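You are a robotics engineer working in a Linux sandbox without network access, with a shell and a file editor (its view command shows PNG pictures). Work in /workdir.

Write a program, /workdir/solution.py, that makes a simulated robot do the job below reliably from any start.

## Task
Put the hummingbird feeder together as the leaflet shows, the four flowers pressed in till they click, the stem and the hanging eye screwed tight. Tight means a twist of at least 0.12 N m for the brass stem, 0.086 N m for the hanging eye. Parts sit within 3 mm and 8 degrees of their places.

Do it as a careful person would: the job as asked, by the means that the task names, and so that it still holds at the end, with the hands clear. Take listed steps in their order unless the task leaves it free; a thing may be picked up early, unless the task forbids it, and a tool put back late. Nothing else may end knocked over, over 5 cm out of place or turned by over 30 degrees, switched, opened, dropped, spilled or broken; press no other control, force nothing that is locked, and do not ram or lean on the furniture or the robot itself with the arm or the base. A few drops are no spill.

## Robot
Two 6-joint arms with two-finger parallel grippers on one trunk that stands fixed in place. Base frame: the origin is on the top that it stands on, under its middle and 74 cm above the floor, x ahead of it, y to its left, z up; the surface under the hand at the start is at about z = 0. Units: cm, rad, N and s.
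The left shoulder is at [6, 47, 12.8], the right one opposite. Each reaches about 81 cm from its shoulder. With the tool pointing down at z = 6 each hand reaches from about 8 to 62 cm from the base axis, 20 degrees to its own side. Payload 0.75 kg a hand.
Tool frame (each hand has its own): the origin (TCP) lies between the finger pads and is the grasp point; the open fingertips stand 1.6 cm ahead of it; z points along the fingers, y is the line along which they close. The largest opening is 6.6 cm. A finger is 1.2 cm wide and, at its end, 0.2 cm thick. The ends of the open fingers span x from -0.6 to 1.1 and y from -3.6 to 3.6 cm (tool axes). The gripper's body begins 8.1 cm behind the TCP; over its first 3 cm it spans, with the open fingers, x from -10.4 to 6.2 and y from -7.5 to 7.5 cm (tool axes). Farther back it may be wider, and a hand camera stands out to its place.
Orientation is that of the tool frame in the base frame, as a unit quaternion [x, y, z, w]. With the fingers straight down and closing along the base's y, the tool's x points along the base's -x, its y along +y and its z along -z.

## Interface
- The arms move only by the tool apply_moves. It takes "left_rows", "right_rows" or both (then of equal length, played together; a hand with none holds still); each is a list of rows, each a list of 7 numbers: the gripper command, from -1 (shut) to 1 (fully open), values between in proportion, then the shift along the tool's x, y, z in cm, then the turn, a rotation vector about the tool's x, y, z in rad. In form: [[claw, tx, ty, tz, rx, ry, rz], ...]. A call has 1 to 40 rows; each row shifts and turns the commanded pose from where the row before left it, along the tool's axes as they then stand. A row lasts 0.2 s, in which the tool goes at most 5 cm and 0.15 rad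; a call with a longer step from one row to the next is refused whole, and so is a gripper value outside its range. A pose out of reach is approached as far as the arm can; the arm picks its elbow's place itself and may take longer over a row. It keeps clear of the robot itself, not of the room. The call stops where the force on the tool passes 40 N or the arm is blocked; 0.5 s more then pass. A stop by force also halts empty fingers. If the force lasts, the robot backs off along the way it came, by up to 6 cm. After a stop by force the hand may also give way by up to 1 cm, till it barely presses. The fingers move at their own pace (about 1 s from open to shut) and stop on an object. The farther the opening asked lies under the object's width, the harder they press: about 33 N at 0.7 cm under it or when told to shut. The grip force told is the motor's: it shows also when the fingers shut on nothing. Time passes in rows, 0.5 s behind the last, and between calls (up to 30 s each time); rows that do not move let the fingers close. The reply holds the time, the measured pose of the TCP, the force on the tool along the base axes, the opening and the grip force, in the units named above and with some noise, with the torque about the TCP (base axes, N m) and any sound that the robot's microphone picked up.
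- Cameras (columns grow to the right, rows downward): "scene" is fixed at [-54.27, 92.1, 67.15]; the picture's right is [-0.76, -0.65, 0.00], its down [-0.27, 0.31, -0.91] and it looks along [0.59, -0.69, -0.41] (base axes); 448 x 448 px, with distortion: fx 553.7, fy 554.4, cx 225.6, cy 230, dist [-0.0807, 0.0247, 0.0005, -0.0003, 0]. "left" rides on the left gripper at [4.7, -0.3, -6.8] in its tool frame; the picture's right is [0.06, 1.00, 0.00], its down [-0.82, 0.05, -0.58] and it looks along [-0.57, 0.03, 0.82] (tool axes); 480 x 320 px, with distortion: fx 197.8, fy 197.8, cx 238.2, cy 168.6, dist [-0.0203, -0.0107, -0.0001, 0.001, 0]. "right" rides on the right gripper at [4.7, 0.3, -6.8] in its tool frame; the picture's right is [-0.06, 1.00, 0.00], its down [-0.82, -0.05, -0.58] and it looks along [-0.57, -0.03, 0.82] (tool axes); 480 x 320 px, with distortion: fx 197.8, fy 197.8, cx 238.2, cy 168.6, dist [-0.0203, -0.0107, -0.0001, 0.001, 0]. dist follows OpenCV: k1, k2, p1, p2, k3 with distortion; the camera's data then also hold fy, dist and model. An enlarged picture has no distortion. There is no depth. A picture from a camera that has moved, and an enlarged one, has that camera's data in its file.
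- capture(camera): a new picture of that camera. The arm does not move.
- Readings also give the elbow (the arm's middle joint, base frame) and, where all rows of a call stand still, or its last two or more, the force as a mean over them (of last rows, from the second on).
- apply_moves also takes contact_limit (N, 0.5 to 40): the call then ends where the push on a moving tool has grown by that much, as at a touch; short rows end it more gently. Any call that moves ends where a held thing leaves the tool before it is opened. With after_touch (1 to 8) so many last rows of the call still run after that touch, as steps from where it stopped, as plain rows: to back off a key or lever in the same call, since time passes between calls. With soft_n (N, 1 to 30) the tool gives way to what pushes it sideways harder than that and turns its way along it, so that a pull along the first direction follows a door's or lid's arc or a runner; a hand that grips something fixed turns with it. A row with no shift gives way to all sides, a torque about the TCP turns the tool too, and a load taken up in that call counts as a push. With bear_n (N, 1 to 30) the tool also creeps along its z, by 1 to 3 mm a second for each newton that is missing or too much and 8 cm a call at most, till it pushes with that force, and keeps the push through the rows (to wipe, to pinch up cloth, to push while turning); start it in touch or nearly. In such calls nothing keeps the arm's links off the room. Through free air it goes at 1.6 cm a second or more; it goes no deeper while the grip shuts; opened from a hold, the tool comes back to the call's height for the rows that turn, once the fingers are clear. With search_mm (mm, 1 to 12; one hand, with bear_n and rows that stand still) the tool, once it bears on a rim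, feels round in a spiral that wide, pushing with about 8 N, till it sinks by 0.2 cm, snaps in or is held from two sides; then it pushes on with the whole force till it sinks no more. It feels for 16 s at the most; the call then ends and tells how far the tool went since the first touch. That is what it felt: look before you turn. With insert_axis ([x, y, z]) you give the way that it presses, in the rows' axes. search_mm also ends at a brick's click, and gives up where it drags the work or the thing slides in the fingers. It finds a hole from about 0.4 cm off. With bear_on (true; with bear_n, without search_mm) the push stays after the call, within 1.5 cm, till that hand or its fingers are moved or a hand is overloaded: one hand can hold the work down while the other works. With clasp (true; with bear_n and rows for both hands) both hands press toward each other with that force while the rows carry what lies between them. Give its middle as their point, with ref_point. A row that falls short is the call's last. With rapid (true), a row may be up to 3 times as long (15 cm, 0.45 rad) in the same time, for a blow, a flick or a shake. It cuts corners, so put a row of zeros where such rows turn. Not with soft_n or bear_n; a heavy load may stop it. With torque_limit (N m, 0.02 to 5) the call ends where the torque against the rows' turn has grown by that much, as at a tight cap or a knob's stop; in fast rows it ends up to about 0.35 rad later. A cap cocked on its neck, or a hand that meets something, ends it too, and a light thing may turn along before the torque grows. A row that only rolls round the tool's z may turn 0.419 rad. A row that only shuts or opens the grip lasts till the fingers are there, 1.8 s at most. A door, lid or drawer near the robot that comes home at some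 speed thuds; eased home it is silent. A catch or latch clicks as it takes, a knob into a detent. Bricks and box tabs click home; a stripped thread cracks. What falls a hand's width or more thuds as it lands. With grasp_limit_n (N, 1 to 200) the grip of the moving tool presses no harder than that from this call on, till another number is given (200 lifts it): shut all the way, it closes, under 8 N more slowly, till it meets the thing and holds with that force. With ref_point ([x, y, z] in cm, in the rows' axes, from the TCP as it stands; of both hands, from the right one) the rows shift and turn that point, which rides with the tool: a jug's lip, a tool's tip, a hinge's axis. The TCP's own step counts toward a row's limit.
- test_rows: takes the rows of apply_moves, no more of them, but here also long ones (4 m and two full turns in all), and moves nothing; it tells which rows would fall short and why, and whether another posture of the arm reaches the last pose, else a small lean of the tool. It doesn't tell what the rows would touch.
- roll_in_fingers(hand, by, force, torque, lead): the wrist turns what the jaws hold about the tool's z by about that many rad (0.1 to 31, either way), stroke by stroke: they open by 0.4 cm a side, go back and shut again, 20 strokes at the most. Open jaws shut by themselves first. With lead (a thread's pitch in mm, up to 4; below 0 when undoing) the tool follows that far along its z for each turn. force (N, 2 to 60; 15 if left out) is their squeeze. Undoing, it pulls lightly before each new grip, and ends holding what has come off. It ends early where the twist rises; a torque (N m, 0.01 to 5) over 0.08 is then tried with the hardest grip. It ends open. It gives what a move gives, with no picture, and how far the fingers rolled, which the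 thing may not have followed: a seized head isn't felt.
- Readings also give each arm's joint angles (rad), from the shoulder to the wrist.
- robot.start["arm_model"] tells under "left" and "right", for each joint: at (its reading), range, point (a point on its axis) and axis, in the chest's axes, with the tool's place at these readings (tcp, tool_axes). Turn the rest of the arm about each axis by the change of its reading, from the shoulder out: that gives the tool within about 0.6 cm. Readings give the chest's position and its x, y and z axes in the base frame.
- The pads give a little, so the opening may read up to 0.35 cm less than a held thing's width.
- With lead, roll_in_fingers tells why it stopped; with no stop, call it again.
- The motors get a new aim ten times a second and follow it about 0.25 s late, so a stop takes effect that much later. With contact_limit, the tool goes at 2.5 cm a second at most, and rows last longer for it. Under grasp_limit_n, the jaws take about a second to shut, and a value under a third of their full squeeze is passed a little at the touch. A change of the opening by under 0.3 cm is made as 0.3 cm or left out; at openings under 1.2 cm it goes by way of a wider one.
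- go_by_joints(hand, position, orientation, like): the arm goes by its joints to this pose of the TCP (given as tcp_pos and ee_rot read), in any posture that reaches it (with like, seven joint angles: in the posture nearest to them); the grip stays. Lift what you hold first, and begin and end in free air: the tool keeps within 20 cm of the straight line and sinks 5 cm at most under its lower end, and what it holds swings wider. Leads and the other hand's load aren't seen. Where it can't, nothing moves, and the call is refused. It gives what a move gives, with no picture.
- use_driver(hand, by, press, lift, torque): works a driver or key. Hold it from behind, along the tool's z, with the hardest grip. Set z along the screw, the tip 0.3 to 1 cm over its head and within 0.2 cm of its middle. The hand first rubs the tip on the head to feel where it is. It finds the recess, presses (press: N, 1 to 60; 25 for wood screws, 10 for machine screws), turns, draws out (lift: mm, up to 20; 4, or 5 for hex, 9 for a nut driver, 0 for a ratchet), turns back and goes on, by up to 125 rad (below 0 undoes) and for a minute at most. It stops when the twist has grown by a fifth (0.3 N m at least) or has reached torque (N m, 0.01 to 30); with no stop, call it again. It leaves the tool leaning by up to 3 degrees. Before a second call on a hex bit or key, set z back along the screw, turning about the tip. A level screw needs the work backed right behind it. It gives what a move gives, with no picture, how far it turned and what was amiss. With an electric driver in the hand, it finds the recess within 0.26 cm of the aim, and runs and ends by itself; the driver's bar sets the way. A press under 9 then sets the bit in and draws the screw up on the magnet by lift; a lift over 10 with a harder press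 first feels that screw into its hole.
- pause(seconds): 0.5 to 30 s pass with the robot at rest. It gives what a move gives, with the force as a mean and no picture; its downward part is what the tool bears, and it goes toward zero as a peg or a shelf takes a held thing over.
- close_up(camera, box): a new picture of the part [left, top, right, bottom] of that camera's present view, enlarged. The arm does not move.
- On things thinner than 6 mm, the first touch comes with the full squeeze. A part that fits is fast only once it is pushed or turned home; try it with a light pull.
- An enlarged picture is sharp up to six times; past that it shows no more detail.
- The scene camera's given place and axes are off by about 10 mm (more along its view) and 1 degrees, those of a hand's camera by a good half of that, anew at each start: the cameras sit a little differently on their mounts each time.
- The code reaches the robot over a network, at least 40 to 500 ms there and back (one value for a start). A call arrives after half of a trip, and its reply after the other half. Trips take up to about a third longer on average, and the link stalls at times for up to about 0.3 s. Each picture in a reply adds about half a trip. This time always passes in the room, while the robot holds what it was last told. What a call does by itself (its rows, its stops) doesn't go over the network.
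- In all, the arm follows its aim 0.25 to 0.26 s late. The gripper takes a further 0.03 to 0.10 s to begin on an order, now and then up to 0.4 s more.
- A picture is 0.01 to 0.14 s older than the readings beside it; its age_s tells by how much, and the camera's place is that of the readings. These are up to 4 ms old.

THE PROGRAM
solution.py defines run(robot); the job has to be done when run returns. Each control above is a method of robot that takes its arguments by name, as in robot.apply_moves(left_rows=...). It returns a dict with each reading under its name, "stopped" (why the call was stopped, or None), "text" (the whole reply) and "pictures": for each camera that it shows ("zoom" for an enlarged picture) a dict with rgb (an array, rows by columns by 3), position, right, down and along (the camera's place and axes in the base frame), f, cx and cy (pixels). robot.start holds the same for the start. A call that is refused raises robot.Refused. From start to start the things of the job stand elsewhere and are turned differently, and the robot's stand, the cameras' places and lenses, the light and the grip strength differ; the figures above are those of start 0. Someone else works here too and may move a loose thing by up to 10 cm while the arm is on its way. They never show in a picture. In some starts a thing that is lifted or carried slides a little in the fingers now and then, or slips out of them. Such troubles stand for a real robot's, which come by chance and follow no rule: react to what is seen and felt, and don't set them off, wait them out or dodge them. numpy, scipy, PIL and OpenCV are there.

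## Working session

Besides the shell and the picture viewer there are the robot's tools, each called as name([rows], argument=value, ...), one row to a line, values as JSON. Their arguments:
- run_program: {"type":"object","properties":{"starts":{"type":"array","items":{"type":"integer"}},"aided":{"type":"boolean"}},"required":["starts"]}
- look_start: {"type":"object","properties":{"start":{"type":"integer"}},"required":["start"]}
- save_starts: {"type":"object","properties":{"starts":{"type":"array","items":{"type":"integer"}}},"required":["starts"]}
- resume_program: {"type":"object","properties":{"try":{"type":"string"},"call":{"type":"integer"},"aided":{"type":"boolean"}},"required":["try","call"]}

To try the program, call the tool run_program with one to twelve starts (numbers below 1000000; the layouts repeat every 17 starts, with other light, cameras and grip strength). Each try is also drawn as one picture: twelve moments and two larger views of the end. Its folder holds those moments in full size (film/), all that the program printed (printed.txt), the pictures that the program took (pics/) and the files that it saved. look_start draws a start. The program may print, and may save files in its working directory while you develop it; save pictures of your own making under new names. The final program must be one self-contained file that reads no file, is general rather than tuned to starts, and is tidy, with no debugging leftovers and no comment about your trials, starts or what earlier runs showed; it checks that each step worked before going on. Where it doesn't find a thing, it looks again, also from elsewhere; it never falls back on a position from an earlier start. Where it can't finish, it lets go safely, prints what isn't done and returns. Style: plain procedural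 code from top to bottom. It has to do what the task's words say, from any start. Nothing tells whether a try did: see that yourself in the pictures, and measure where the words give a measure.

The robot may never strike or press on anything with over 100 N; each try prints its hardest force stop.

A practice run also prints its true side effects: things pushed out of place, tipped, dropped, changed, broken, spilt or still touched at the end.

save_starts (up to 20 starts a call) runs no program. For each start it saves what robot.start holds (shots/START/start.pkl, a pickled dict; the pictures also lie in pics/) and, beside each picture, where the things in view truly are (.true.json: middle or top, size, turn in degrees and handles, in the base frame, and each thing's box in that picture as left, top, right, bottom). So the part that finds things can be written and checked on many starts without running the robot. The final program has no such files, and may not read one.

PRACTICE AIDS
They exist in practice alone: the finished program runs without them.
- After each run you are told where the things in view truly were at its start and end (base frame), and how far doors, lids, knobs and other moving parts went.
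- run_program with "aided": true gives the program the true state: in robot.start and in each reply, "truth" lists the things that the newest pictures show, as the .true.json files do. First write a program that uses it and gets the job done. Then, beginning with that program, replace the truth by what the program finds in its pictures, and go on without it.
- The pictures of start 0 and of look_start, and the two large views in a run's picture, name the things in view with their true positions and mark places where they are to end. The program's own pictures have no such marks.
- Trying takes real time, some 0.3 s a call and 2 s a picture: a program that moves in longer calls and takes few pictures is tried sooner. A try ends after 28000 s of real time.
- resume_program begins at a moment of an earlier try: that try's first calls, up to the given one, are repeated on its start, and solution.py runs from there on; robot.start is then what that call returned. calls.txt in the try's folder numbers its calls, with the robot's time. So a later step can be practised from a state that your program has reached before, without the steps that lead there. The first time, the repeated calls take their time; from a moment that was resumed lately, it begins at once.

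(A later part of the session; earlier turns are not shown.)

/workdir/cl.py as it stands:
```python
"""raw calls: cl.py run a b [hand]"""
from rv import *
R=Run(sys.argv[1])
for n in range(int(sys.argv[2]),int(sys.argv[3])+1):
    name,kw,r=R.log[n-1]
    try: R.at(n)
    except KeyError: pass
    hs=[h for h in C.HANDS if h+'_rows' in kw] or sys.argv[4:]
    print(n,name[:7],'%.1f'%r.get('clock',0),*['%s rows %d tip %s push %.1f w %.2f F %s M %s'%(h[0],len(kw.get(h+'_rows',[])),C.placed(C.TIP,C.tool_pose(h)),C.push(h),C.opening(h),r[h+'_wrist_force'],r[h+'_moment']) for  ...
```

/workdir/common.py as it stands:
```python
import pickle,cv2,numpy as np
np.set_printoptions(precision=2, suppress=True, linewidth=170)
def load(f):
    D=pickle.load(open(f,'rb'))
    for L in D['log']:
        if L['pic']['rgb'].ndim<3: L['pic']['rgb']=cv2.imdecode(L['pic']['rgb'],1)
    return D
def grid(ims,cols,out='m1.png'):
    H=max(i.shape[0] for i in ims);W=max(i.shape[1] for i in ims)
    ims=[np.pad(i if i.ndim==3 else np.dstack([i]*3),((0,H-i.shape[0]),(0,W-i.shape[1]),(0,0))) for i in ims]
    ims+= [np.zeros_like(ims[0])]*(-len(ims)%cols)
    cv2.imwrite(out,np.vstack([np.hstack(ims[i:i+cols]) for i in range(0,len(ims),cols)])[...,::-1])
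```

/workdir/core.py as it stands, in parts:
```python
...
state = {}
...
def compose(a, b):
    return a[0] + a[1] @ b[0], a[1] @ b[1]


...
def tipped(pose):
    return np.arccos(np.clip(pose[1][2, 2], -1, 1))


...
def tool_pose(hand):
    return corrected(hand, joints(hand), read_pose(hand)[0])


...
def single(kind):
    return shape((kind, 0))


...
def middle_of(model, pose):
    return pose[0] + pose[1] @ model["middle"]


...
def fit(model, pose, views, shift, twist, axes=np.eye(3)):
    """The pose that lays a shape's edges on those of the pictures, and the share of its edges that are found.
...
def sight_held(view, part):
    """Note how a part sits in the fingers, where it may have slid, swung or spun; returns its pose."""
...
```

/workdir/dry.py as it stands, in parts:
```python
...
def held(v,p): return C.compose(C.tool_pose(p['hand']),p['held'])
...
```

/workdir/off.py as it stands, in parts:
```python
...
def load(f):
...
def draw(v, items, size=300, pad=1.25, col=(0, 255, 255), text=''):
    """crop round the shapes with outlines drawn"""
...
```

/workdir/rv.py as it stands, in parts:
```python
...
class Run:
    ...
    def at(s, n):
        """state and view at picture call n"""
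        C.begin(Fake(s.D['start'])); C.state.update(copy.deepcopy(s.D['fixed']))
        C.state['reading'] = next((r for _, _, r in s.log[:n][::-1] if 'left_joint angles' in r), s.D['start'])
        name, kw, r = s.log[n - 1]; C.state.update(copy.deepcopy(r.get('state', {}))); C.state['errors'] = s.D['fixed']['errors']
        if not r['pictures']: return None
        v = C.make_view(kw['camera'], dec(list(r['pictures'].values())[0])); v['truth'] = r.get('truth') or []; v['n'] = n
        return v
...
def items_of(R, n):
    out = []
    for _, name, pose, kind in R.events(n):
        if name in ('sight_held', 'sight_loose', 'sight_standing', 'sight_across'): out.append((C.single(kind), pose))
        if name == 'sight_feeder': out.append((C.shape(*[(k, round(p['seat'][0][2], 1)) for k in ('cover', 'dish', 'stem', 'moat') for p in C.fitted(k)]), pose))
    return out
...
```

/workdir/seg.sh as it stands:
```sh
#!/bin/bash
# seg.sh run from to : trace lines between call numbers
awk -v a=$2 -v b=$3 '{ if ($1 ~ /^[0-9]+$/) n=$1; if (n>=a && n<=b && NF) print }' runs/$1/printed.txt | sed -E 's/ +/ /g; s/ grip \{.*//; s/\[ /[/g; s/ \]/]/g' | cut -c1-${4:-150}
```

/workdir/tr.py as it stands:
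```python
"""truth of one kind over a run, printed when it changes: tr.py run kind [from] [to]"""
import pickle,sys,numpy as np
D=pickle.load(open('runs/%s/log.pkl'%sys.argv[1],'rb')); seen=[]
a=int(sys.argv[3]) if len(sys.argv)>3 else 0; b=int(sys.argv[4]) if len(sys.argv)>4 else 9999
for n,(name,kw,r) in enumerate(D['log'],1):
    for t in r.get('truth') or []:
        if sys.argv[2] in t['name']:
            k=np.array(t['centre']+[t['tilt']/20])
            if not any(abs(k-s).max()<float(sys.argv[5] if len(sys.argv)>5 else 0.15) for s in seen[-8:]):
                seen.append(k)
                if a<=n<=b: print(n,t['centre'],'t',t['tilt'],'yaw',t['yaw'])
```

```bash
cd /workdir; ./seg.sh 034_start2 700 2600 118 | grep -v -E "sink: True|sight_standing: .* stem" | head -150
```

```text
 716 1080 stopped: stopped in row 9 (right hand): the torque grew by the amount asked; the commanded pose is 
 716 1084 roll: q5 -1.21 Mz -0.13 R tip [17.08 0.74 10.18] push 2.4 w 1.31 other 1
 739 1104 stopped: stopped in row 3 (right hand): the torque grew by the amount asked; the commanded pose is 
 739 1105 roll: q5 -2.24 Mz -0.10 R tip [17.25 0.48 10.11] push 3.0 w 1.33 other 1
 740 1107 tighten_stem =====
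 743 1110 sight_feeder: 0.68 cover [17.14 0.38 3.41] t1 | true t0 err [-0.36 0.08 -0.09] lean [0.01 0.01]
 753 1126 bear: 22 L tip [20.94 3.82 3.51] push 21.9 w 0.00
 755 1128 sight_feeder: 0.53 cover [17.2 0.46 3.25] t0 | true t0 err [-0.3 0.36 -0.15] lean [0.01 -0.01]
 775 1164 fit_moat =====
 775 1164 take moat
 781 1178 identify: right 1.32 moat [43.64 -4.18 0.89] t1 | true t0 err [-0.36 0.12 -0.11]
 784 1180 sight_standing: 0.80 moat [43.65 -4.23 0.9] t0 | true t0 err [-0.35 0.07 -0.1]
 797 1193 sight_held: 0.74 moat [43.67 -4.49 4.69] t1 | true t1 err [-0.33 0.11 -0.11] held [0.11 0.06 1.98] ax [0.13 
 797 1193 take: R tip [43.8 -4.4 4.14] push -6.4 w 5.20 True skew -0.13 foot [0.11 0.06 1.98]
 797 1193 enter moat
 801 1210 sight_held: 0.67 moat [18.9 -2.78 19.78] t1 | true t1 err [-0.2 0.02 -0.12] held [0.01 0.03 1.98] ax [0.13 -
 801 1210 sight_feeder: 0.68 cover [17.28 0.18 3.39] t1 | true t0 err [-0.22 -0.02 -0.11] lean [0.01 0.]
 801 1210 aim: move [3.37 -0.18 -2.64] true [3.4 -0.11 -2.6]
 825 1236 sink: False gap 0.78 R tip [17.33 0.52 13.53] push 11.5 w 5.10
 831 1240 sight_standing: 0.78 moat [17.42 0.29 14.17] t1 | true t0 err [-0.18 -0.01 -0.13]
 831 1240 sight_feeder: 0.50 cover [17.33 0.25 3.35] t0 | true t0 err [-0.27 -0.05 -0.15] lean [-0. 0.]
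 831 1240 fit_screw =====
 831 1240 take eye
 838 1265 identify: right 1.41 eye [34.26 -30.83 0.76] t104 | true t104 err [-0.14 0.17 0.06]
 841 1268 sight_standing: 0.73 eye [34.24 -30.86 0.75] t104 | true t104 err [-0.16 0.14 0.05]
 852 1279 sight_held: 0.36 eye [34.01 -31.2 3.63] t103 | true t104 err [0.21 -0.3 2.93] held [1.33 0.02 -0.01] ax [-0.
 852 1279 take: R tip [34.21 -31.39 3.72] push -7.7 w 1.90 False skew 2.57 foot [1.33 0.02 -0.01]
 852 1279 put_down eye
 853 1279 stopped: stopped in row 1 (right hand): the held thing left the tool; the commanded pose is now the
Setback: the right arm was stopped: stopped in row 1 (right hand): the held thing left the tool; the commanded pose is
 853 1283 free_hands =====
 859 1302 look_around =====
 911 1423 sight_feeder: 0.70 cover [17.34 0.27 3.34] t1 | true t0 err [-0.26 -0.03 -0.16] lean [0.01 0.01]
 911 1423 look_around: cover0[17 0] dish0[17 0] moat0[17 0] stem0[17 0] flower0[13 0] flower0[22 0] flower0[17 5] flow
 911 1423 fit_screw =====
 911 1423 take eye
 917 1444 identify: right 1.32 eye [33.72 -30.69 0.7] t105 | true t104 err [-0.08 0.21 -0.]
 920 1448 sight_standing: 0.70 eye [33.74 -30.72 0.69] t106 | true t104 err [-0.06 0.18 -0.01]
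 931 1458 sight_held: 0.70 eye [33.37 -30.77 4.51] t108 | true t104 err [-0.13 0.03 -0.09] held [0.68 -0.01 0.07] ax [
 931 1458 take: R tip [33.64 -31.38 4.53] push -7.1 w 1.86 False skew 2.77 foot [0.68 -0.01 0.07]
 931 1458 put_down eye
 944 1476 sink: False gap 1.03 R tip [39.83 -32.59 0.68] push 9.0 w 1.86
 947 1480 put_down: eye [39.87 -31.93 0.79] t104 | true t104 err [-0.03 0.07 0.09]
 947 1480 take eye
 954 1495 identify: right 1.68 eye [39.82 -31.92 0.42] t98 | true t104 err [-0.08 0.08 -0.28]
 957 1499 sight_standing: 0.70 eye [39.82 -31.91 0.75] t98 | true t104 err [-0.08 0.09 0.05]
 970 1512 sight_held: 0.66 eye [39.52 -32.07 4.29] t98 | true t105 err [-0.08 0.13 0.09] held [1.11 -0.01 1.19] ax [-0
 970 1512 take: R tip [39.47 -33.7 3.87] push -7.4 w 1.86 False skew 1.16 foot [1.11 -0.01 1.19]
 970 1512 put_down eye
 984 1536 sink: False gap 1.00 R tip [39.79 -31.77 0.59] push 9.7 w 1.86
 987 1541 put_down: eye [39.91 -31.96 2.15] t0 | true t0 err [-0.29 0.94 -0.05]
 987 1541 take eye
 994 1557 identify: right 1.43 eye [40.12 -32.71 2.07] t1 | true t0 err [-0.08 0.19 -0.13]
 997 1560 sight_standing: 0.69 eye [40.12 -32.7 2.13] t1 | true t0 err [-0.08 0.2 -0.07]
1009 1571 sight_held: 0.60 eye [40.19 -32.94 5.46] t0 | true t0 err [0.09 0.16 -0.44] held [-0.02 0.02 2.29] ax [0.01 
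1009 1571 take: R tip [39.88 -32.94 4.05] push -8.8 w 1.79 True skew -0.01 foot [-0.02 0.02 2.29]
1009 1571 enter eye
1011 1580 sight_feeder: 0.60 cover [17.31 0.34 3.29] t0 | true t0 err [-0.29 0.04 -0.21] lean [0. 0.01]
1011 1580 hold_feeder =====
1031 1611 sink: False gap 1.53 L tip [21.13 3.77 3.52] push 15.2 w 0.00
1034 1612 sight_held: 0.63 eye [15.6 0.69 19.95] t7 | true t1 err [-0.7 0.19 -0.55] held [0.09 -0. 2.31] ax [-0.11 0.]
1034 1612 sight_feeder: 0.61 cover [17.22 0.25 3.32] t1 | true t0 err [-0.38 0.05 -0.08] lean [0.01 0.]
1034 1612 aim: move [1.5 0.06 -1.75] true [1.33 0.02 -2.1]
1046 1626 sight_held: 0.56 eye [17.46 0.25 17.82] t3 | true t7 err [-0.64 0.15 -0.48] held [0.05 -0.04 2.24] ax [-0.08
1046 1626 sight_feeder: 0.58 cover [17.28 0.09 3.41] t1 | true t0 err [-0.32 -0.01 0.01] lean [0. 0.01]
1046 1626 in_line: True
1046 1626 screw_down =====
1050 1635 roll: q5 1.51 Mz 0.04 R tip [17.53 0.38 16.37] push 9.2 w 1.76 other -0
1056 1641 sight_standing: 0.48 eye [18.02 0.09 18.12] t0 | true t28 err [-0.48 -0.61 0.42]
1081 1671 roll: q5 1.92 Mz 0.06 R tip [17.44 0.34 15.95] push 12.7 w 1.78 other 14
1089 1678 sight_standing: 0.66 eye [17.66 0.06 17.92] t1 | true t0 err [-0.24 0.06 0.12]
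1101 1696 roll: q5 1.18 Mz 0.09 R tip [17.61 0.08 16.08] push 13.1 w 1.79 other 14
1108 1703 sight_standing: 0.58 eye [17.77 -0.05 17.98] t1 | true t0 err [-0.13 0.05 0.18]
1128 1729 roll: q5 1.28 Mz 0.06 R tip [17.39 0.05 16.02] push 13.7 w 1.79 other 14
1134 1736 sight_standing: 0.67 eye [17.64 -0.05 17.76] t1 | true t0 err [-0.26 0.05 0.06]
1147 1753 roll: q5 1.27 Mz 0.07 R tip [17.64 -0.01 15.94] push 10.9 w 1.79 other 16
1155 1760 sight_standing: 0.66 eye [17.66 -0.08 17.72] t1 | true t0 err [-0.14 0.02 0.02]
1172 1783 roll: q5 1.23 Mz 0.05 R tip [17.59 0.02 15.58] push 12.3 w 1.76 other 16
1180 1791 sight_standing: 0.63 eye [17.71 0. 17.72] t1 | true t0 err [-0.09 0.1 0.12]
1197 1813 roll: q5 1.21 Mz 0.06 R tip [17.39 0.07 15.84] push 7.4 w 1.79 other 16
1204 1820 sight_standing: 0.63 eye [17.6 -0.05 17.61] t0 | true t0 err [-0.2 0.05 0.01]
1219 1840 roll: q5 1.20 Mz 0.08 R tip [17.49 0.02 15.65] push 13.9 w 1.79 other 15
1226 1846 sight_standing: 0.64 eye [17.6 -0.06 17.58] t1 | true t0 err [-0.2 0.04 0.08]
1241 1866 roll: q5 1.19 Mz 0.06 R tip [17.57 -0.02 15.51] push 15.5 w 1.79 other 15
1247 1871 sight_standing: 0.63 eye [17.58 -0.07 17.58] t1 | true t0 err [-0.22 0.03 0.08]
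1258 1882 stopped: stopped in row 4 (right hand): the torque grew by the amount asked; the commanded pose is 
1258 1884 roll: q5 -1.56 Mz -0.12 R tip [17.45 -0.1 15.78] push 2.3 w 1.79 other 1
1263 1888 sight_standing: 0.56 eye [17.7 -0.13 17.73] t1 | true t0 err [-0. 0.07 0.23]
1283 1907 stopped: stopped in row 3 (right hand): the torque grew by the amount asked; the commanded pose is 
1283 1908 roll: q5 -1.49 Mz -0.12 R tip [17.85 -0.29 15.7] push 3.3 w 1.79 other 1
1288 1912 sight_standing: 0.64 eye [17.48 -0.18 17.46] t2 | true t0 err [-0.22 0.12 -0.04]
1310 1934 stopped: stopped in row 3 (right hand): the torque grew by the amount asked; the commanded pose is 
1310 1936 roll: q5 -1.41 Mz -0.19 R tip [17.41 -0.21 15.53] push 2.8 w 1.79 other 1
1315 1939 sight_standing: 0.68 eye [17.46 -0.28 17.45] t1 | true t0 err [-0.24 0.02 -0.05]
1334 1957 stopped: stopped in row 2 (right hand): the torque grew by the amount asked; the commanded pose is 
1334 1958 roll: q5 -1.35 Mz -0.11 R tip [17.47 -0.4 15.58] push 5.3 w 1.79 other 2
1339 1962 sight_standing: 0.57 eye [17.44 -0.45 17.56] t2 | true t0 err [-0.26 0.05 0.06]
1361 1981 stopped: stopped in row 3 (right hand): the torque grew by the amount asked; the commanded pose is 
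1361 1982 roll: q5 -1.28 Mz -0.16 R tip [17.31 -0.26 15.64] push 3.1 w 1.79 other 2
1366 1986 sight_standing: 0.70 eye [17.37 -0.38 17.42] t2 | true t0 err [-0.23 0.02 -0.08]
1386 2004 stopped: stopped in row 2 (right hand): the torque grew by the amount asked; the commanded pose is 
1386 2005 roll: q5 -1.25 Mz -0.20 R tip [17.36 -0.4 15.52] push 3.4 w 1.79 other 0
1391 2009 sight_standing: 0.71 eye [17.34 -0.43 17.43] t1 | true t0 err [-0.26 0.07 -0.07]
1411 2027 stopped: stopped in row 2 (right hand): the torque grew by the amount asked; the commanded pose is 
1411 2028 roll: q5 -1.19 Mz -0.18 R tip [17.32 -0.39 15.41] push 3.6 w 1.76 other 1
1416 2031 sight_standing: 0.71 eye [17.36 -0.46 17.45] t1 | true t0 err [-0.24 0.04 -0.05]
1437 2051 stopped: stopped in row 2 (right hand): the torque grew by the amount asked; the commanded pose is 
1437 2052 roll: q5 -1.14 Mz -0.26 R tip [17.25 -0.58 15.41] push 5.9 w 1.76 other 1
1442 2055 sight_standing: 0.63 eye [17.35 -0.75 17.59] t1 | true t0 err [-0.15 -0.05 0.09]
1460 2072 stopped: stopped in row 2 (right hand): the torque grew by the amount asked; the commanded pose is 
1460 2073 roll: q5 -1.10 Mz -0.17 R tip [17.39 -0.86 15.69] push 3.6 w 1.79 other 1
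1465 2076 sight_standing: 0.69 eye [17.18 -0.71 17.4] t1 | true t0 err [-0.32 0.09 -0.1]
1486 2096 stopped: stopped in row 2 (right hand): the torque grew by the amount asked; the commanded pose is 
1486 2097 roll: q5 -1.05 Mz -0.22 R tip [17.27 -0.85 15.48] push 4.6 w 1.76 other 1
1491 2101 sight_standing: 0.49 eye [17.06 -1.41 17.64] t0 | true t0 err [0.06 0.19 0.14]
1507 2116 stopped: stopped in row 3 (right hand): the torque grew by the amount asked; the commanded pose is 
1507 2118 roll: q5 -0.93 Mz -0.12 R tip [16.91 -1.59 15.65] push 3.2 w 1.79 other 1
1512 2122 sight_standing: 0.61 eye [16.58 -1.27 17.49] t1 | true t0 err [-0.32 0.03 -0.01]
1534 2142 stopped: stopped in row 2 (right hand): the torque grew by the amount asked; the commanded pose is 
1534 2143 roll: q5 -0.87 Mz -0.24 R tip [16.66 -1.31 15.64] push 3.2 w 1.79 other 1
1539 2147 sight_standing: 0.62 eye [16.61 -1.29 17.44] t2 | true t0 err [-0.19 0.01 -0.06]
1557 2164 stopped: stopped in row 4 (right hand): the torque grew by the amount asked; the commanded pose is 
1557 2165 roll: q5 -0.83 Mz -0.22 R tip [16.6 -1.42 15.54] push 3.5 w 1.79 other 0
1562 2170 sight_standing: 0.60 eye [16.56 -1.55 17.62] t0 | true t0 err [-0.24 -0.15 0.12]
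1582 2188 stopped: stopped in row 3 (right hand): the torque grew by the amount asked; the commanded pose is 
1582 2189 roll: q5 -0.82 Mz -0.18 R tip [16.61 -1.62 15.66] push 5.3 w 1.79 other 0
1587 2193 sight_standing: 0.69 eye [16.49 -1.46 17.46] t2 | true t0 err [-0.21 0.04 -0.04]
1609 2214 stopped: stopped in row 2 (right hand): the torque grew by the amount asked; the commanded pose is 
1609 2215 roll: q5 -0.81 Mz -0.15 R tip [16.59 -1.41 15.61] push 2.2 w 1.79 other 1
1614 2218 sight_standing: 0.71 eye [16.57 -1.42 17.45] t2 | true t0 err [-0.23 -0.02 -0.05]
1635 2238 stopped: stopped in row 2 (right hand): the torque grew by the amount asked; the commanded pose is 
1635 2239 roll: q5 -0.79 Mz -0.20 R tip [16.56 -1.36 15.52] push 3.1 w 1.79 other 1
1640 2243 sight_standing: 0.65 eye [16.56 -1.43 17.47] t1 | true t0 err [-0.24 -0.03 -0.03]
1658 2259 stopped: stopped in row 2 (right hand): the torque grew by the amount asked; the commanded pose is 
1658 2260 roll: q5 -0.76 Mz -0.17 R tip [16.55 -1.27 15.61] push 0.9 w 1.79 other 2
1663 2263 sight_standing: 0.67 eye [16.58 -1.47 17.56] t1 | true t0 err [-0.22 -0.07 0.06]
1689 2288 stopped: stopped in row 2 (right hand): the torque grew by the amount asked; the commanded pose is 
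1689 2289 roll: q5 -0.76 Mz -0.18 R tip [16.68 -1.5 15.44] push 3.9 w 1.76 other 1
1694 2293 sight_standing: 0.63 eye [16.6 -1.45 17.51] t1 | true t0 err [-0.2 -0.05 0.01]
1719 2317 stopped: stopped in row 2 (right hand): the torque grew by the amount asked; the commanded pose is 
1719 2318 roll: q5 -0.73 Mz -0.19 R tip [16.64 -1.46 15.67] push 3.1 w 1.79 other 1
1724 2321 sight_standing: 0.69 eye [16.52 -1.3 17.49] t2 | true t0 err [-0.28 0. -0.01]
1746 2343 stopped: stopped in row 2 (right hand): the torque grew by the amount asked; the commanded pose is 
1746 2344 roll: q5 -0.71 Mz -0.13 R tip [16.47 -1.32 15.6] push 2.8 w 1.79 other 0
1751 2348 sight_standing: 0.66 eye [16.47 -1.41 17.48] t1 | true t0 err [-0.23 -0.01 -0.02]
1771 2367 stopped: stopped in row 2 (right hand): the torque grew by the amount asked; the commanded pose is 
1771 2368 roll: q5 -0.70 Mz -0.20 R tip [16.43 -1.53 15.54] push 3.0 w 1.79 other 0
1776 2372 sight_standing: 0.66 eye [16.4 -1.52 17.5] t1 | true t0 err [-0.2 -0.02 -0.]
Setback: the eye does not come to its seat
1791 2388 free_hands =====
```

```bash
cd /workdir; ./seg.sh 034_start15 930 1260 135 | tail -70; ./seg.sh 034_start15 200 330 135 | grep -B12 -A3 Setback
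```

```text
 941 1561 sight_feeder: 0.60 cover [21.33 0.07 3.33] t0 | true t0 err [-0.07 0.17 -0.17] lean [0. 0.]
 941 1561 hold_feeder =====
 963 1604 sink: False gap 1.41 R tip [18.06 -3.71 3.4] push 18.4 w 0.00
 966 1605 sight_held: 0.65 eye [22.96 0.81 20.82] t1 | true t3 err [-0.04 0.11 -0.18] held [0.41 0.1 1.81] ax [0.03 -0.02]
 966 1605 sight_feeder: 0.61 cover [21.48 0.19 3.36] t0 | true t0 err [-0.02 0.19 -0.14] lean [0. 0.]
 966 1605 aim: move [1.54 0.11 -2.56] true [1.64 0.2 -2.5]
 988 1630 sink: False gap 0.17 L tip [21.7 0.17 16.03] push 14.5 w 1.77
 990 1630 sight_held: 0.47 eye [21.75 0.23 17.91] t8 | true t0 err [0.15 0.23 -0.19] held [-0.06 0.03 1.79] ax [0.16 -0.]
 990 1630 sight_feeder: 0.60 cover [21.63 0.23 3.39] t1 | true t0 err [0.03 0.23 -0.11] lean [-0.01 -0.]
 990 1630 in_line: False
 994 1634 sight_held: 0.47 eye [23.12 0.79 20.67] t9 | true t1 err [0.02 0.09 -0.13] held [0.15 -0.1 1.78] ax [0.17 0.]
 994 1634 sight_feeder: 0.63 cover [21.64 0.23 3.33] t0 | true t0 err [-0.06 0.23 -0.17] lean [-0.01 0.]
 994 1634 aim: move [1.95 -0.01 -2.46] true [1.55 0.24 -2.4]
1012 1655 sink: False gap 0.53 L tip [21.53 0.08 16.36] push 10.9 w 1.77
1016 1658 sight_held: 0.57 eye [22.96 1.02 20.63] t5 | true t8 err [-0.14 0.12 0.03] held [0.43 -0.01 1.67] ax [0.08 -0.01]
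1016 1658 sight_feeder: 0.68 cover [21.64 0.27 3.35] t0 | true t0 err [0.04 0.27 -0.15] lean [-0. 0.]
1016 1658 aim: move [1.35 0.29 -2.38] true [1.7 0.4 -2.1]
1035 1680 sink: False gap 0.29 L tip [21.68 0.18 16.01] push 12.2 w 1.76
1037 1680 sight_held: 0.47 eye [21.61 0.2 17.95] t10 | true t0 err [0.01 0.2 -0.15] held [-0.03 0.02 1.71] ax [0.25 0.01]
1037 1680 sight_feeder: 0.58 cover [21.66 0.29 3.48] t1 | true t0 err [0.06 0.29 -0.02] lean [-0.01 -0.]
1037 1680 in_line: False
1041 1684 sight_held: 0.51 eye [23.1 1.17 20.6] t6 | true t0 err [0.1 0.17 -0.1] held [-0.03 -0.03 1.74] ax [0.18 0.02]
1041 1684 sight_feeder: 0.65 cover [21.61 0.33 3.37] t0 | true t0 err [0.01 0.23 -0.13] lean [-0.01 0.]
1041 1684 aim: move [1.96 0.24 -2.34] true [1.61 0.43 -2.4]
1053 1698 sink: False gap 0.45 L tip [21.33 0.28 16.32] push 19.8 w 1.77
1055 1698 sight_held: 0.49 eye [21.69 0.64 17.19] t2 | true t4 err [0.29 0.54 -1.21] held [-0.42 0.21 2.73] ax [0.2 0.02]
1055 1698 sight_feeder: 0.50 cover [21.5 0.24 3.34] t0 | true t0 err [-0.1 0.24 -0.16] lean [0. 0.]
1055 1698 in_line: False
1059 1702 sight_held: 0.63 eye [23.12 1.4 18.87] t2 | true t1 err [0.32 0.4 -1.93] held [-0.5 0.22 3.33] ax [0.21 -0.]
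1059 1702 sight_feeder: 0.67 cover [21.59 0.27 3.36] t0 | true t0 err [-0.01 0.27 -0.14] lean [-0. 0.]
1059 1702 aim: move [1.94 0.63 -0.61] true [1.45 0.59 -2.3]
1070 1716 sink: True gap 0.00 L tip [21.09 -0.1 17.52] push -2.0 w 1.76
1072 1716 sight_held: 0.50 eye [21.18 0.32 17.8] t1 | true t3 err [-0.02 0.52 -1.9] held [-0.28 0.4 3.34] ax [0.2 -0.01]
1072 1716 sight_feeder: 0.49 cover [21.49 0.22 3.43] t0 | true t0 err [-0.11 0.22 -0.07] lean [-0. -0.]
1072 1716 in_line: False
1076 1719 sight_held: 0.54 eye [23.18 1.12 20.53] t2 | true t4 err [0.08 0.42 -2.37] held [-0.52 0.28 3.86] ax [0.21 0.01]
1076 1719 sight_feeder: 0.67 cover [21.57 0.24 3.38] t0 | true t0 err [-0.03 0.24 -0.12] lean [-0. 0.]
1076 1719 aim: move [1.85 0.24 -2.25] true [1.64 0.23 -4.5]
1098 1747 sink: True gap -0.03 L tip [21.05 -0.02 18.04] push -5.1 w 1.76
1100 1747 sight_held: 0.56 eye [21.18 0.55 17.76] t1 | true t3 err [-0.02 0.65 -2.44] held [-0.46 0.51 3.88] ax [0.19 -0.]
1100 1747 sight_feeder: 0.58 cover [21.59 0.28 3.4] t0 | true t0 err [-0.01 0.18 -0.1] lean [-0.01 0.]
1100 1747 in_line: False
Setback: the eye does not go into its seat
1101 1749 free_hands =====
1107 1766 put_down eye
1121 1787 sink: True gap 0.02 L tip [29.59 15.11 1.25] push 1.6 w 1.76
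1123 1790 put_down: eye [29.44 15.69 2.15] t0 | true t0 err [-0.06 0.79 -0.05]
1127 1801 look_around =====
1179 1925 sight_feeder: 0.77 cover [21.36 0.43 2.95] t1 | true t0 err [-0.14 0.53 -0.55] lean [-0.01 0.01]
1179 1925 look_around: cover0[21 0] dish0[21 0] flower0[17 0] flower0[22 -4] moat0[21 0] stem0[21 0] flower0[26 1] flower0[21 5] eye0[2
1179 1925 fit_screw =====
1179 1925 take eye
1184 1939 identify: left 1.58 eye [29.43 15.25 2.02] t1 | true t0 err [-0.07 0.35 -0.18]
1187 1942 sight_standing: 0.69 eye [29.4 15.25 1.99] t2 | true t0 err [-0.1 0.35 -0.21]
1195 1952 sink: True gap 0.05 L tip [29.32 15.3 0.23] push 4.6 w 3.96
1199 1954 sight_held: 0.60 eye [29.14 15.77 5.87] t1 | true t0 err [-0.06 0.47 -0.53] held [0.08 0.09 2.17] ax [0.01 0.01]
1199 1954 take: L tip [29.08 15.54 4.34] push -7.5 w 1.76 True skew -0.01 foot [0.08 0.09 2.17]
1199 1954 enter eye
1202 1960 sight_feeder: 0.62 cover [21.45 0.15 3.33] t0 | true t0 err [-0.05 0.25 -0.17] lean [-0. 0.]
1202 1960 hold_feeder =====
1223 1994 sink: False gap 1.40 R tip [25.54 -3.15 3.39] push 18.9 w 0.00
1226 1995 sight_held: 0.56 eye [23.07 1.11 20.34] t1 | true t1 err [0.27 0.31 -0.96] held [-0.01 0.16 2.59] ax [-0. -0.]
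1226 1995 sight_feeder: 0.58 cover [21.45 0.39 3.35] t0 | true t0 err [-0.05 0.19 -0.05] lean [-0. 0.]
1226 1995 aim: move [1.74 0.15 -2.09] true [1.42 0.16 -2.9]
1247 2019 sink: True gap -0.18 L tip [21.14 0.09 16.46] push -3.1 w 1.76
1249 2019 sight_held: 0.48 eye [21.4 0.24 17.58] t2 | true t1 err [0.3 0.34 -0.92] held [-0.01 0.11 2.57] ax [0. -0.02]
1249 2019 sight_feeder: 0.59 cover [21.47 0.56 3.45] t0 | true t0 err [-0.03 0.26 0.05] lean [-0. 0.]
1249 2019 in_line: True
1249 2019 screw_down =====
1253 2030 roll: q5 1.58 Mz 0.07 L tip [21.08 -0.15 16.24] push 16.1 w 1.76 other 18
 273 449 enter flower
 279 462 sight_held: 0.75 flower [18.34 -0.03 6.38] t3 | true t2 err [-0.06 0.37 -0.12] held [0.34 -0.01 2.81] ax [-0.03 -0.01]
 279 462 sight_feeder: 0.63 cover [21.4 0.59 3.24] t0 | true t0 err [0. 0.39 -0.26] lean [-0. 0.]
 279 462 aim: move [1.52 -0.03 -2.3] true z -2.10
 286 470 sink: True gap 0.06 R tip [16.8 -0.61 3.59] push -0.5 w 2.74
 288 472 press_flower =====
 294 479 sight_feeder: 0.63 cover [21.43 0.59 3.25] t1 | true t0 err [0.03 0.39 -0.25] lean [-0. 0.01]
 294 479 sight_standing: 0.85 flower [16.85 -0.54 3.4] t0 | true t0 err [-0.05 0.46 -0.1]
 309 496 heard: snap
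 311 500 sink: False gap 0.94 R tip [16.88 -0.36 4.34] push 12.0 w 0.00
 315 504 set_flower =====
 315 504 take flower
Setback: the flower is not where it was
 322 521 free_hands =====
 328 541 look_around =====
```

```bash
cd /workdir; ./seg.sh 034_start16 0 720 135 | grep -B9 -A7 Setback
```

```text
 52 133 choose_site: [18. -0.5 0.]
 52 133 take dish
 56 169 identify: left 1.22 dish [15.46 -2.22 2.89] t1 | true t0 err [-0.14 0.08 -0.11]
 58 171 sight_standing: 0.57 dish [15.44 -2.2 3.] t2 | true t0 err [-0.16 0.1 0.]
 67 182 sink: True gap -0.01 L tip [15.41 -2.33 2.44] push -0.0 w 4.40
 70 185 sight_held: 0.50 dish [15.3 -1.89 7.44] t3 | true t1 err [-0.1 0.21 0.04] held [0.28 -0.09 3.84] ax [0.04 0.01]
 70 185 take: L tip [15.42 -1.95 6.79] push -8.4 w 1.69 True skew -0.04 foot [0.28 -0.09 3.84]
 70 185 put_down dish
 71 185 stopped: stopped in row 5 (left hand): the held thing left the tool; the commanded pose is now the 
Setback: the left arm was stopped: stopped in row 5 (left hand): the held thing left the tool; the commanded pose is now the measured o
 71 188 free_hands =====
 76 200 look_around =====
 128 328 look_around: cover0[4 24] dish1[16 -2] moat180[22 -17] stem1[14 -19] flower0[27 8] flower0[26 -39] flower0[25 -33] flower0[-7 
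 128 328 set_dish =====
 128 328 choose_site: [18. -0.5 0.]
 128 328 take dish
 132 355 identify: left 1.17 dish [15.56 -2. 2.87] t1 | true t0 err [-0.14 0.2 -0.13]
--
 260 552 aim: move [1.77 -0.04 -2.12] true z -2.00
 273 569 sink: True gap 0.01 R tip [19.58 -4.72 3.68] push 1.9 w 2.67
 275 571 press_flower =====
 281 579 sight_feeder: 0.63 cover [17.88 -0.22 3.37] t0 | true t0 err [-0.12 0.28 -0.13] lean [0. 0.]
 281 579 sight_standing: 0.82 flower [19.57 -4.64 3.54] t0 | true t0 err [-0.13 0.26 0.04]
 291 591 heard: snap
 292 593 sink: False gap 0.93 R tip [19.58 -4.71 4.47] push 13.2 w 0.00
 295 596 set_flower =====
 295 596 take flower
Setback: the flower is not where it was
 301 607 free_hands =====
 307 623 look_around =====
 359 751 sight_feeder: 0.74 cover [17.69 -0.22 3.2] t0 | true t0 err [-0.31 0.28 -0.3] lean [-0.01 0.]
 359 751 look_around: cover0[18 0] dish0[18 0] flower0[19 -5] moat179[22 -17] stem0[14 -19] flower0[26 -39] flower0[27 8] flower180[33 
 359 751 set_flower =====
 359 751 take flower
 364 771 identify: right 1.64 flower [25.85 -38.7 1.23] t0 | true t0 err [0.25 0.2 0.13]
--
 590 1119 sight_feeder: 0.62 cover [17.73 -0.22 3.37] t1 | true t0 err [-0.17 0.18 -0.13] lean [0.01 0.01]
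 590 1119 sight_standing: 0.83 flower [22.05 1.65 3.51] t0 | true t0 err [-0.25 0.25 0.01]
 603 1136 heard: snap
 603 1137 sink: False gap 0.93 R tip [22.11 1.67 4.44] push 13.1 w 0.00
 605 1140 fit_screw =====
 605 1140 take stem
 611 1154 identify: right 1.65 stem [13.84 -19.27 7.28] t0 | true t0 err [0.04 0.13 -0.02]
 614 1156 sight_standing: 0.81 stem [13.83 -19.3 7.29] t0 | true t0 err [0.03 0.1 -0.01]
 623 1168 sink: True gap 0.01 R tip [13.82 -19.25 7.] push 0.9 w 4.00
Setback: the stem does not sit in the fingers as it should
 626 1171 free_hands =====
 627 1173 put_down stem
 630 1181 sink: False gap 4.34 R tip [-15.3 -18.98 8.52] push 25.1 w 0.59
 635 1187 put_down: stem [-15.12 -19.02 5.7] t0 | true t3 err [-0.32 0.28 -0.1]
 639 1200 look_around =====
 691 1328 sight_feeder: 0.73 cover [17.69 -0.08 3.26] t1 | true t0 err [-0.21 0.32 -0.24] lean [-0.01 0.01]
 691 1328 look_around: cover0[18 0] dish0[18 0] flower0[20 -4] flower0[13 -2] flower0[16 4] flower0[22 2] moat180[22 -17] stem0[-15 -19
```

```bash
cd /workdir; python3 cl.py 034_start16 622 631 | cut -c1-170; python3 tr.py 034_start16 stem 600 700; ./seg.sh 034_start14 560 760 135 | grep -B12 -A22 -m1 Setback; python3 rv.py 034_start15 -c 966 990 994 1016 1037 1055 1059 1072 1199 1226 1249 1100
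```

```text
622 apply_m 1167.0 r rows 2 tip [ 13.82 -19.2    7.27] push 1.8 w 4.00 F [-0.8, -3.3, 3.4] M [-0.3, 0.08, 0.0] 
623 apply_m 1168.1 r rows 2 tip [ 13.82 -19.25   7.  ] push 0.9 w 4.00 F [0.6, -4.1, 2.4] M [-0.24, 0.09, 0.0] 
624 apply_m 1169.4 r rows 1 tip [ 13.73 -19.24   6.97] push 2.1 w 1.32 F [-1.4, -3.0, 3.2] M [-0.17, -0.01, 0.01] 
625 apply_m 1170.9 r rows 4 tip [ 13.65 -19.63  10.47] push -2.8 w 0.50 F [0.8, 0.4, -4.4] M [0.43, -0.07, 0.0] 
626 capture 0.0 
627 apply_m 1172.9 r rows 4 tip [ 13.69 -19.54  14.66] push -9.3 w 0.50 F [-0.2, -0.3, -10.7] M [0.39, -0.06, 0.03] 
628 apply_m 1178.6 r rows 21 tip [-14.5  -19.95   8.84] push -2.8 w 0.50 F [6.0, -8.3, -1.0] M [-0.22, -0.27, -0.01] 
629 apply_m 1179.9 r rows 3 tip [-15.52 -18.74   8.55] push 20.1 w 0.63 F [-1.3, 4.1, 22.4] M [-0.72, -0.56, 0.09] 
630 apply_m 1181.4 r rows 4 tip [-15.3  -18.98   8.52] push 25.1 w 0.59 F [-1.5, 3.0, 27.2] M [-0.6, -0.56, 0.02] 
631 apply_m 1182.3 r rows 1 tip [-15.26 -19.01   8.53] push 13.9 w 0.59 F [-3.5, 4.9, 15.5] M [-0.56, -0.44, 0.01] 
625 [13.7, -19.8, 7.4] t 1 yaw 89.0
627 [13.7, -19.7, 11.6] t 0 yaw 89.0
628 [-14.4, -19.9, 5.8] t 1 yaw 179.0
629 [-15.2, -18.8, 5.8] t 4 yaw -180.0
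631 [-15.1, -19.0, 5.7] t 2 yaw -180.0
634 [-14.5, -19.7, 5.8] t 8 yaw -179.0
635 [-14.8, -19.3, 5.8] t 3 yaw -179.0
 571 982 sink: False gap 1.59 L tip [18.91 8.52 3.57] push 16.1 w 0.00
Setback: the stem does not sit in the fingers as it should
 574 984 free_hands =====
 581 1001 put_down stem
 585 1016 sink: False gap 3.73 R tip [7.75 -16.31 8.91] push 13.6 w 0.50
 590 1021 put_down: stem [7.7 -16.4 5.7] t0 | true t0 err [0.1 -0.4 0.]
 594 1031 look_around =====
 646 1161 sight_feeder: 0.73 cover [17.11 4.15 3.26] t0 | true t0 err [0.21 -0.15 -0.24] lean [0.01 -0.]
 646 1161 look_around: cover0[17 4] dish0[17 4] flower0[19 0] flower0[21 6] flower0[13 2] flower0[15 8] moat1[41 -13] stem0[8 -16] eye1
 646 1161 fit_screw =====
 646 1161 take stem
 650 1176 identify: right 1.70 stem [7.77 -16.02 5.6] t0 | true t0 err [0.17 -0.02 -0.1]
 653 1179 sight_standing: 0.79 stem [7.82 -16.03 5.57] t0 | true t0 err [0.22 -0.03 -0.13]
 663 1192 sink: True gap -0.08 R tip [7.8 -16.03 5.19] push 3.5 w 4.00
 666 1195 sight_held: 0.70 stem [7.81 -16.35 9.17] t2 | true t1 err [0.21 0.05 -0.23] held [0.3 -0.01 6.87] ax [-0.02 0.]
 666 1195 take: R tip [7.8 -16.44 8.79] push -9.9 w 1.30 True skew 0.02 foot [0.3 -0.01 6.87]
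 666 1195 enter stem
 670 1209 sight_feeder: 0.75 cover [17.02 4.21 3.56] t1 | true t0 err [0.12 -0.09 0.06] lean [0.01 0.01]
 670 1209 hold_feeder =====
 683 1233 sink: False gap 1.59 L tip [18.38 9.13 3.58] push 15.3 w 0.00
 685 1234 sight_held: 0.73 stem [15.7 3.37 13.87] t0 | true t0 err [0.1 -0.13 -0.23] held [0.28 0.01 6.82] ax [-0.01 -0.]
 685 1234 sight_feeder: 0.70 cover [17.05 4.12 3.54] t1 | true t0 err [0.15 -0.08 0.04] lean [0.01 0.01]
 685 1234 aim: move [1.57 0.01 -2.18] true [1.48 -0.04 -2.5]
 700 1255 sink: True gap -0.07 R tip [17.16 4.15 10.49] push -4.4 w 1.30
```

View /workdir/m1.png

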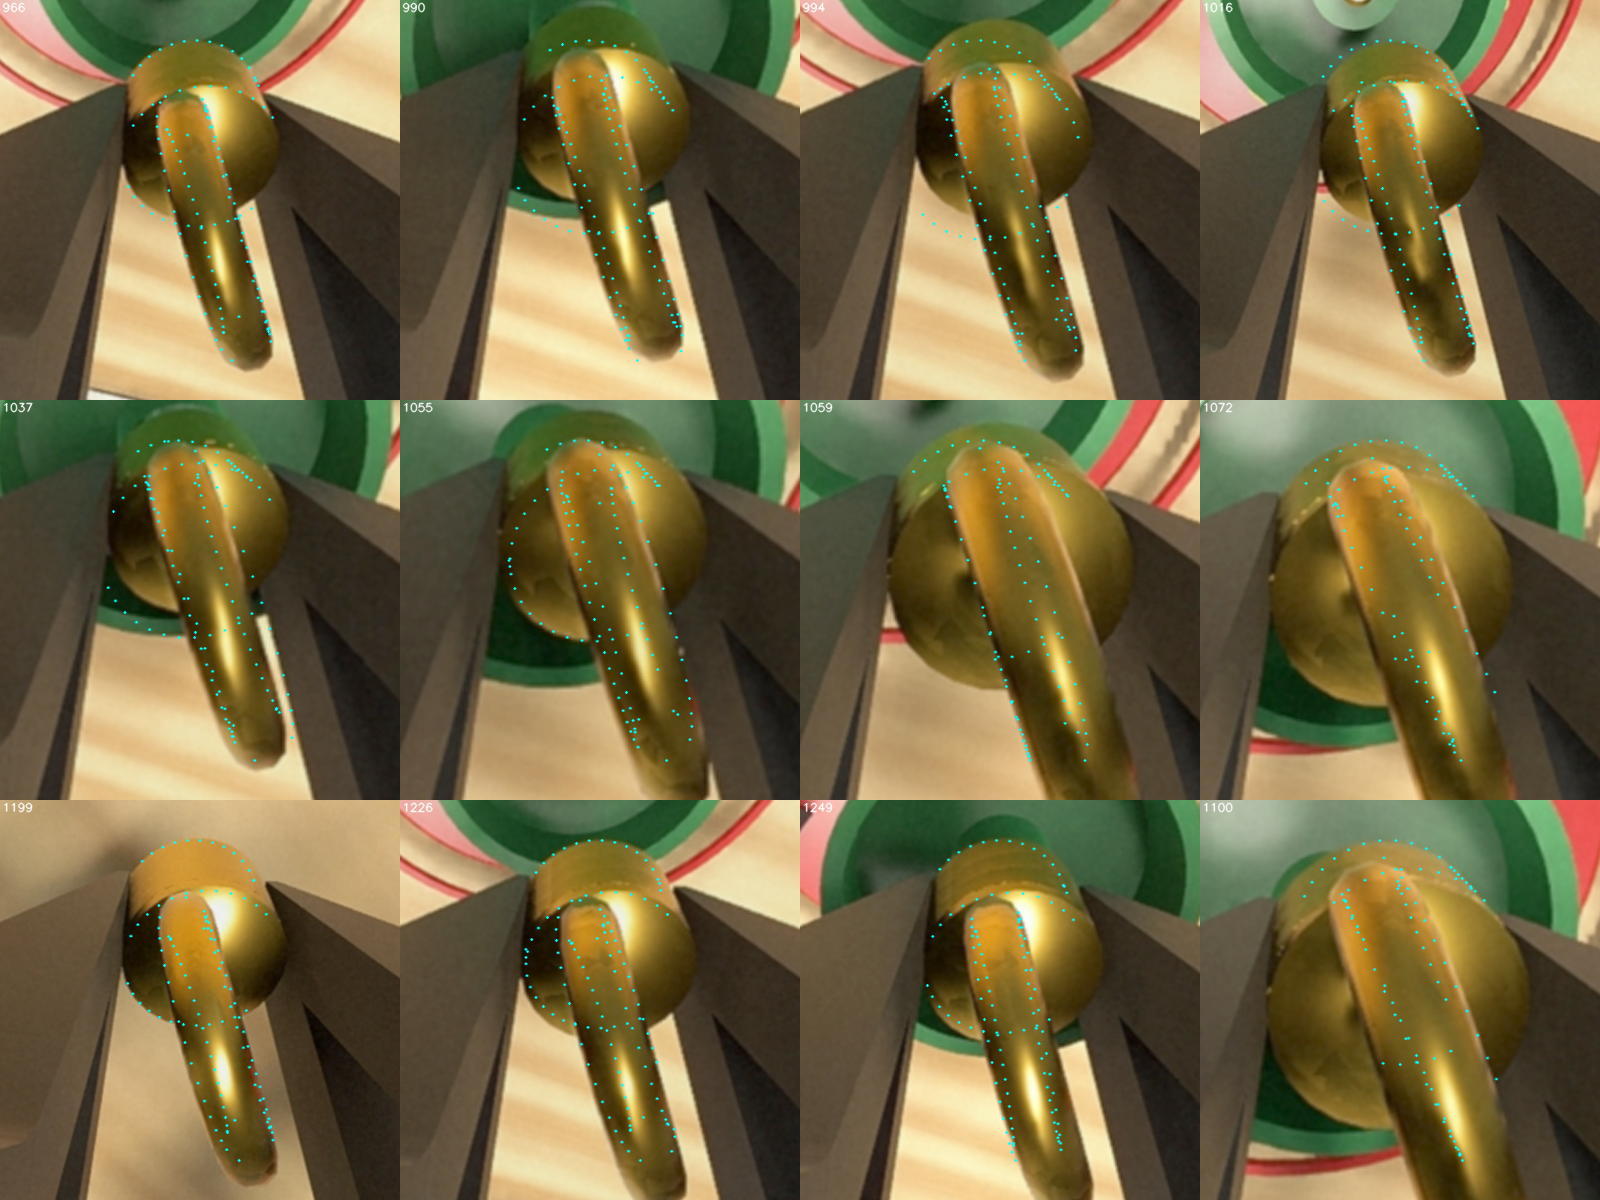

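```bash
cd /workdir; cat > b1.py <<'E'
"""collect the held sightings of the runs into held.pkl"""
from rv import *
cases=[]
for name in sys.argv[1:]:
    R=Run(name); last_err=None; chain=None
    for n,ev,pose,kind in R.D['events']:
        if ev not in ('sight_held','sight_standing'): continue
        v=R.at(n)
        if v is None: continue
        c=C.middle_of(C.single(kind),pose)
        T=sorted([t for t in v['truth'] if kind in t['name']],key=lambda t:np.linalg.norm(t['centre']-c))
        if ev=='sight_standing':
            last_err=c-T[0]['centre'] if T else None; chain=None; continue
        part=[p for p in C.state['parts'] if 'held' in p][0]
        if chain is None:
            chain=dict(run=name,kind=kind,part=copy.deepcopy(part),err=last_err,steps=[]); cases.append(chain)
        chain['steps'].append(dict(n=n,truth=T[0] if T else None,old=pose))
pickle.dump(cases,open('held.pkl','wb')); print(len(cases),sum(len(c['steps']) for c in cases))
E
python3 b1.py 034_start{0,2,7,14,15,16}
cat > b2.py <<'E'
"""replay the held sightings with the present code"""
from rv import *
import time
cases=pickle.load(open('held.pkl','rb')); R=None; kinds=sys.argv[1].split(','); shares=[]
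loc=C.locate
rows=[]
for c in cases:
    if c['kind'] not in kinds: continue
    if R is None or R.name!=c['run']: R=Run(c['run'])
    part=copy.deepcopy(c['part']); out=[]
    for s in c['steps']:
        v=R.at(s['n']); C.state['parts']=[p for p in C.state['parts'] if 'held' not in p]+[part]
        before=part['held']
        try: pose=C.sight_held(v,part); tr=''
        except C.Trouble: pose=C.compose(C.tool_pose(part['hand']),part['held']); tr='X'
        sh=C.fit(C.single(c['kind']),pose,[v],1e-4,1e-4)[1]
        if s['truth'] is None or c['err'] is None: continue
        e=C.middle_of(C.single(c['kind']),pose)-s['truth']['centre']-c['err']; dt=np.degrees(C.tipped(pose))-s['truth']['tilt']
        out.append('%d%s %.2f z%+.2f t%+.0f'%(s['n'],tr,sh,e[2],dt)); rows.append((abs(e[2]),abs(dt),sh))
    if '-q' not in sys.argv: print(c['run'][4:],c['kind'],' | '.join(out))
rows=np.array(rows); print(len(rows),'z',np.percentile(rows[:,0],[50,90,97]),'t',np.percentile(rows[:,1],[50,90,97]),'share',np.percentile(rows[:,2],[3,10,50]))
E
time python3 b2.py eye,stem
```

```text
88 161
start0 stem 563 0.69 z-0.16 t+1 | 581 0.73 z-0.21 t-1 | 597 0.71 z-0.29 t+0
start2 stem 496 0.68 z-0.03 t-0 | 517 0.68 z-0.07 t+0 | 531 0.54 z-0.20 t+1
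start2 eye 852 0.43 z+3.07 t-1
start2 eye 931 0.70 z-0.08 t+4
start2 eye 970 0.66 z+0.05 t-7
start2 eye 1009 0.62 z-0.35 t+1 | 1034 0.63 z-0.42 t+1 | 1046 0.58 z-0.34 t-3
start7 stem 497 0.73 z-0.20 t+1 | 520 0.72 z-0.25 t-1 | 530 0.71 z-0.33 t-0
start7 eye 800 0.73 z-0.25 t-0
start7 eye 835 0.73 z+0.03 t+1
start7 eye 923 0.73 z+0.13 t+1
start7 eye 1009 0.74 z+0.07 t+0
start7 eye 1094 0.68 z-0.18 t-1
start7 eye 1181 0.70 z+0.18 t+1
start7 eye 1265 0.72 z+0.05 t-0
start7 eye 1350 0.71 z+0.06 t+0
start7 eye 1436 0.66 z+0.12 t+0
start7 eye 1521 0.65 z-0.02 t+2
start7 eye 1607 0.72 z+0.07 t+1 | 1635 0.71 z+0.21 t+2 | 1660 0.64 z-0.30 t+1
start14 eye 139 0.64 z-0.15 t-3
start14 stem 553 0.47 z+2.59 t-0
start14 stem 666 0.70 z-0.10 t+1 | 685 0.73 z-0.11 t+0 | 701 0.66 z-0.02 t-0
start14 eye 1165 0.69 z-0.02 t-0
start14 eye 1259 0.61 z-0.46 t+1
start14 eye 1351 0.71 z+0.03 t+2
start14 eye 1444 0.63 z-0.36 t+2
start14 eye 1539 0.69 z+0.14 t+2
start14 eye 1632 0.66 z-0.44 t+2
start14 eye 1728 0.64 z-0.08 t-1
start14 eye 1818 0.72 z-0.03 t+2
start14 eye 1911 0.65 z-0.01 t+3
start15 eye 72 0.62 z-0.11 t+5
start15 stem 541 0.71 z-0.03 t-0 | 560 0.73 z-0.15 t-1 | 576 0.69 z-0.20 t+0 | 579 0.73 z-0.23 t-0 | 589 0.69 z-0.17 t+1
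start15 eye 898 0.77 z-0.21 t-4
start15 eye 938 0.71 z+0.04 t+2 | 966 0.59 z-0.31 t-2 | 990 0.44 z-0.30 t+9 | 994 0.49 z-0.22 t+8 | 1016 0.70 z-0.11 t-2 | 1037 0.48 z-0.18 t+8 | 1041 0.59 z-1.20 t+8 | 1055 0.56 z-1.35 t-1 | 1059 0.56 z-1.43 t+6 | 1072 0.56 z-1.45 t-1 | 1076 0.56 z-1.35 t-3 | 1100 0.62 z-2.45 t-1
start15 eye 1199 0.60 z-0.32 t+1 | 1226 0.59 z-0.35 t+2 | 1249 0.50 z-0.17 t+1
start16 stem 709 0.68 z-0.02 t-1 | 733 0.71 z-0.10 t-1 | 745 0.69 z-0.07 t-0
start16 eye 1005 0.66 z-0.16 t+4
start16 eye 1045 0.64 z+0.00 t+1 | 1071 0.59 z-0.13 t+1 | 1096 0.55 z-0.08 t+3 | 1100 0.57 z-0.67 t+2 | 1130 0.52 z-0.54 t+17
73 z [0.17 1.09 2.29] t [0.86 5.11 8.4 ] share [0.47 0.54 0.66]
real	0m14.833s
user	0m14.872s
sys	0m0.192s
```

```bash
cd /workdir; cat > t5.py <<'E'
from rv import *
ims=[]
for name,ns in (('034_start7',(835,1635,1660,1669)),('034_start14',(1259,)),('034_start16',(1096,))):
    R=Run(name)
    for n in ns:
        v=R.at(n); it=items_of(R,n); ims.append(draw(v,it[:1],520,text='%s %d'%(name,n)))
grid(ims,3)
E
python3 t5.py
```

```text
(no output)
```

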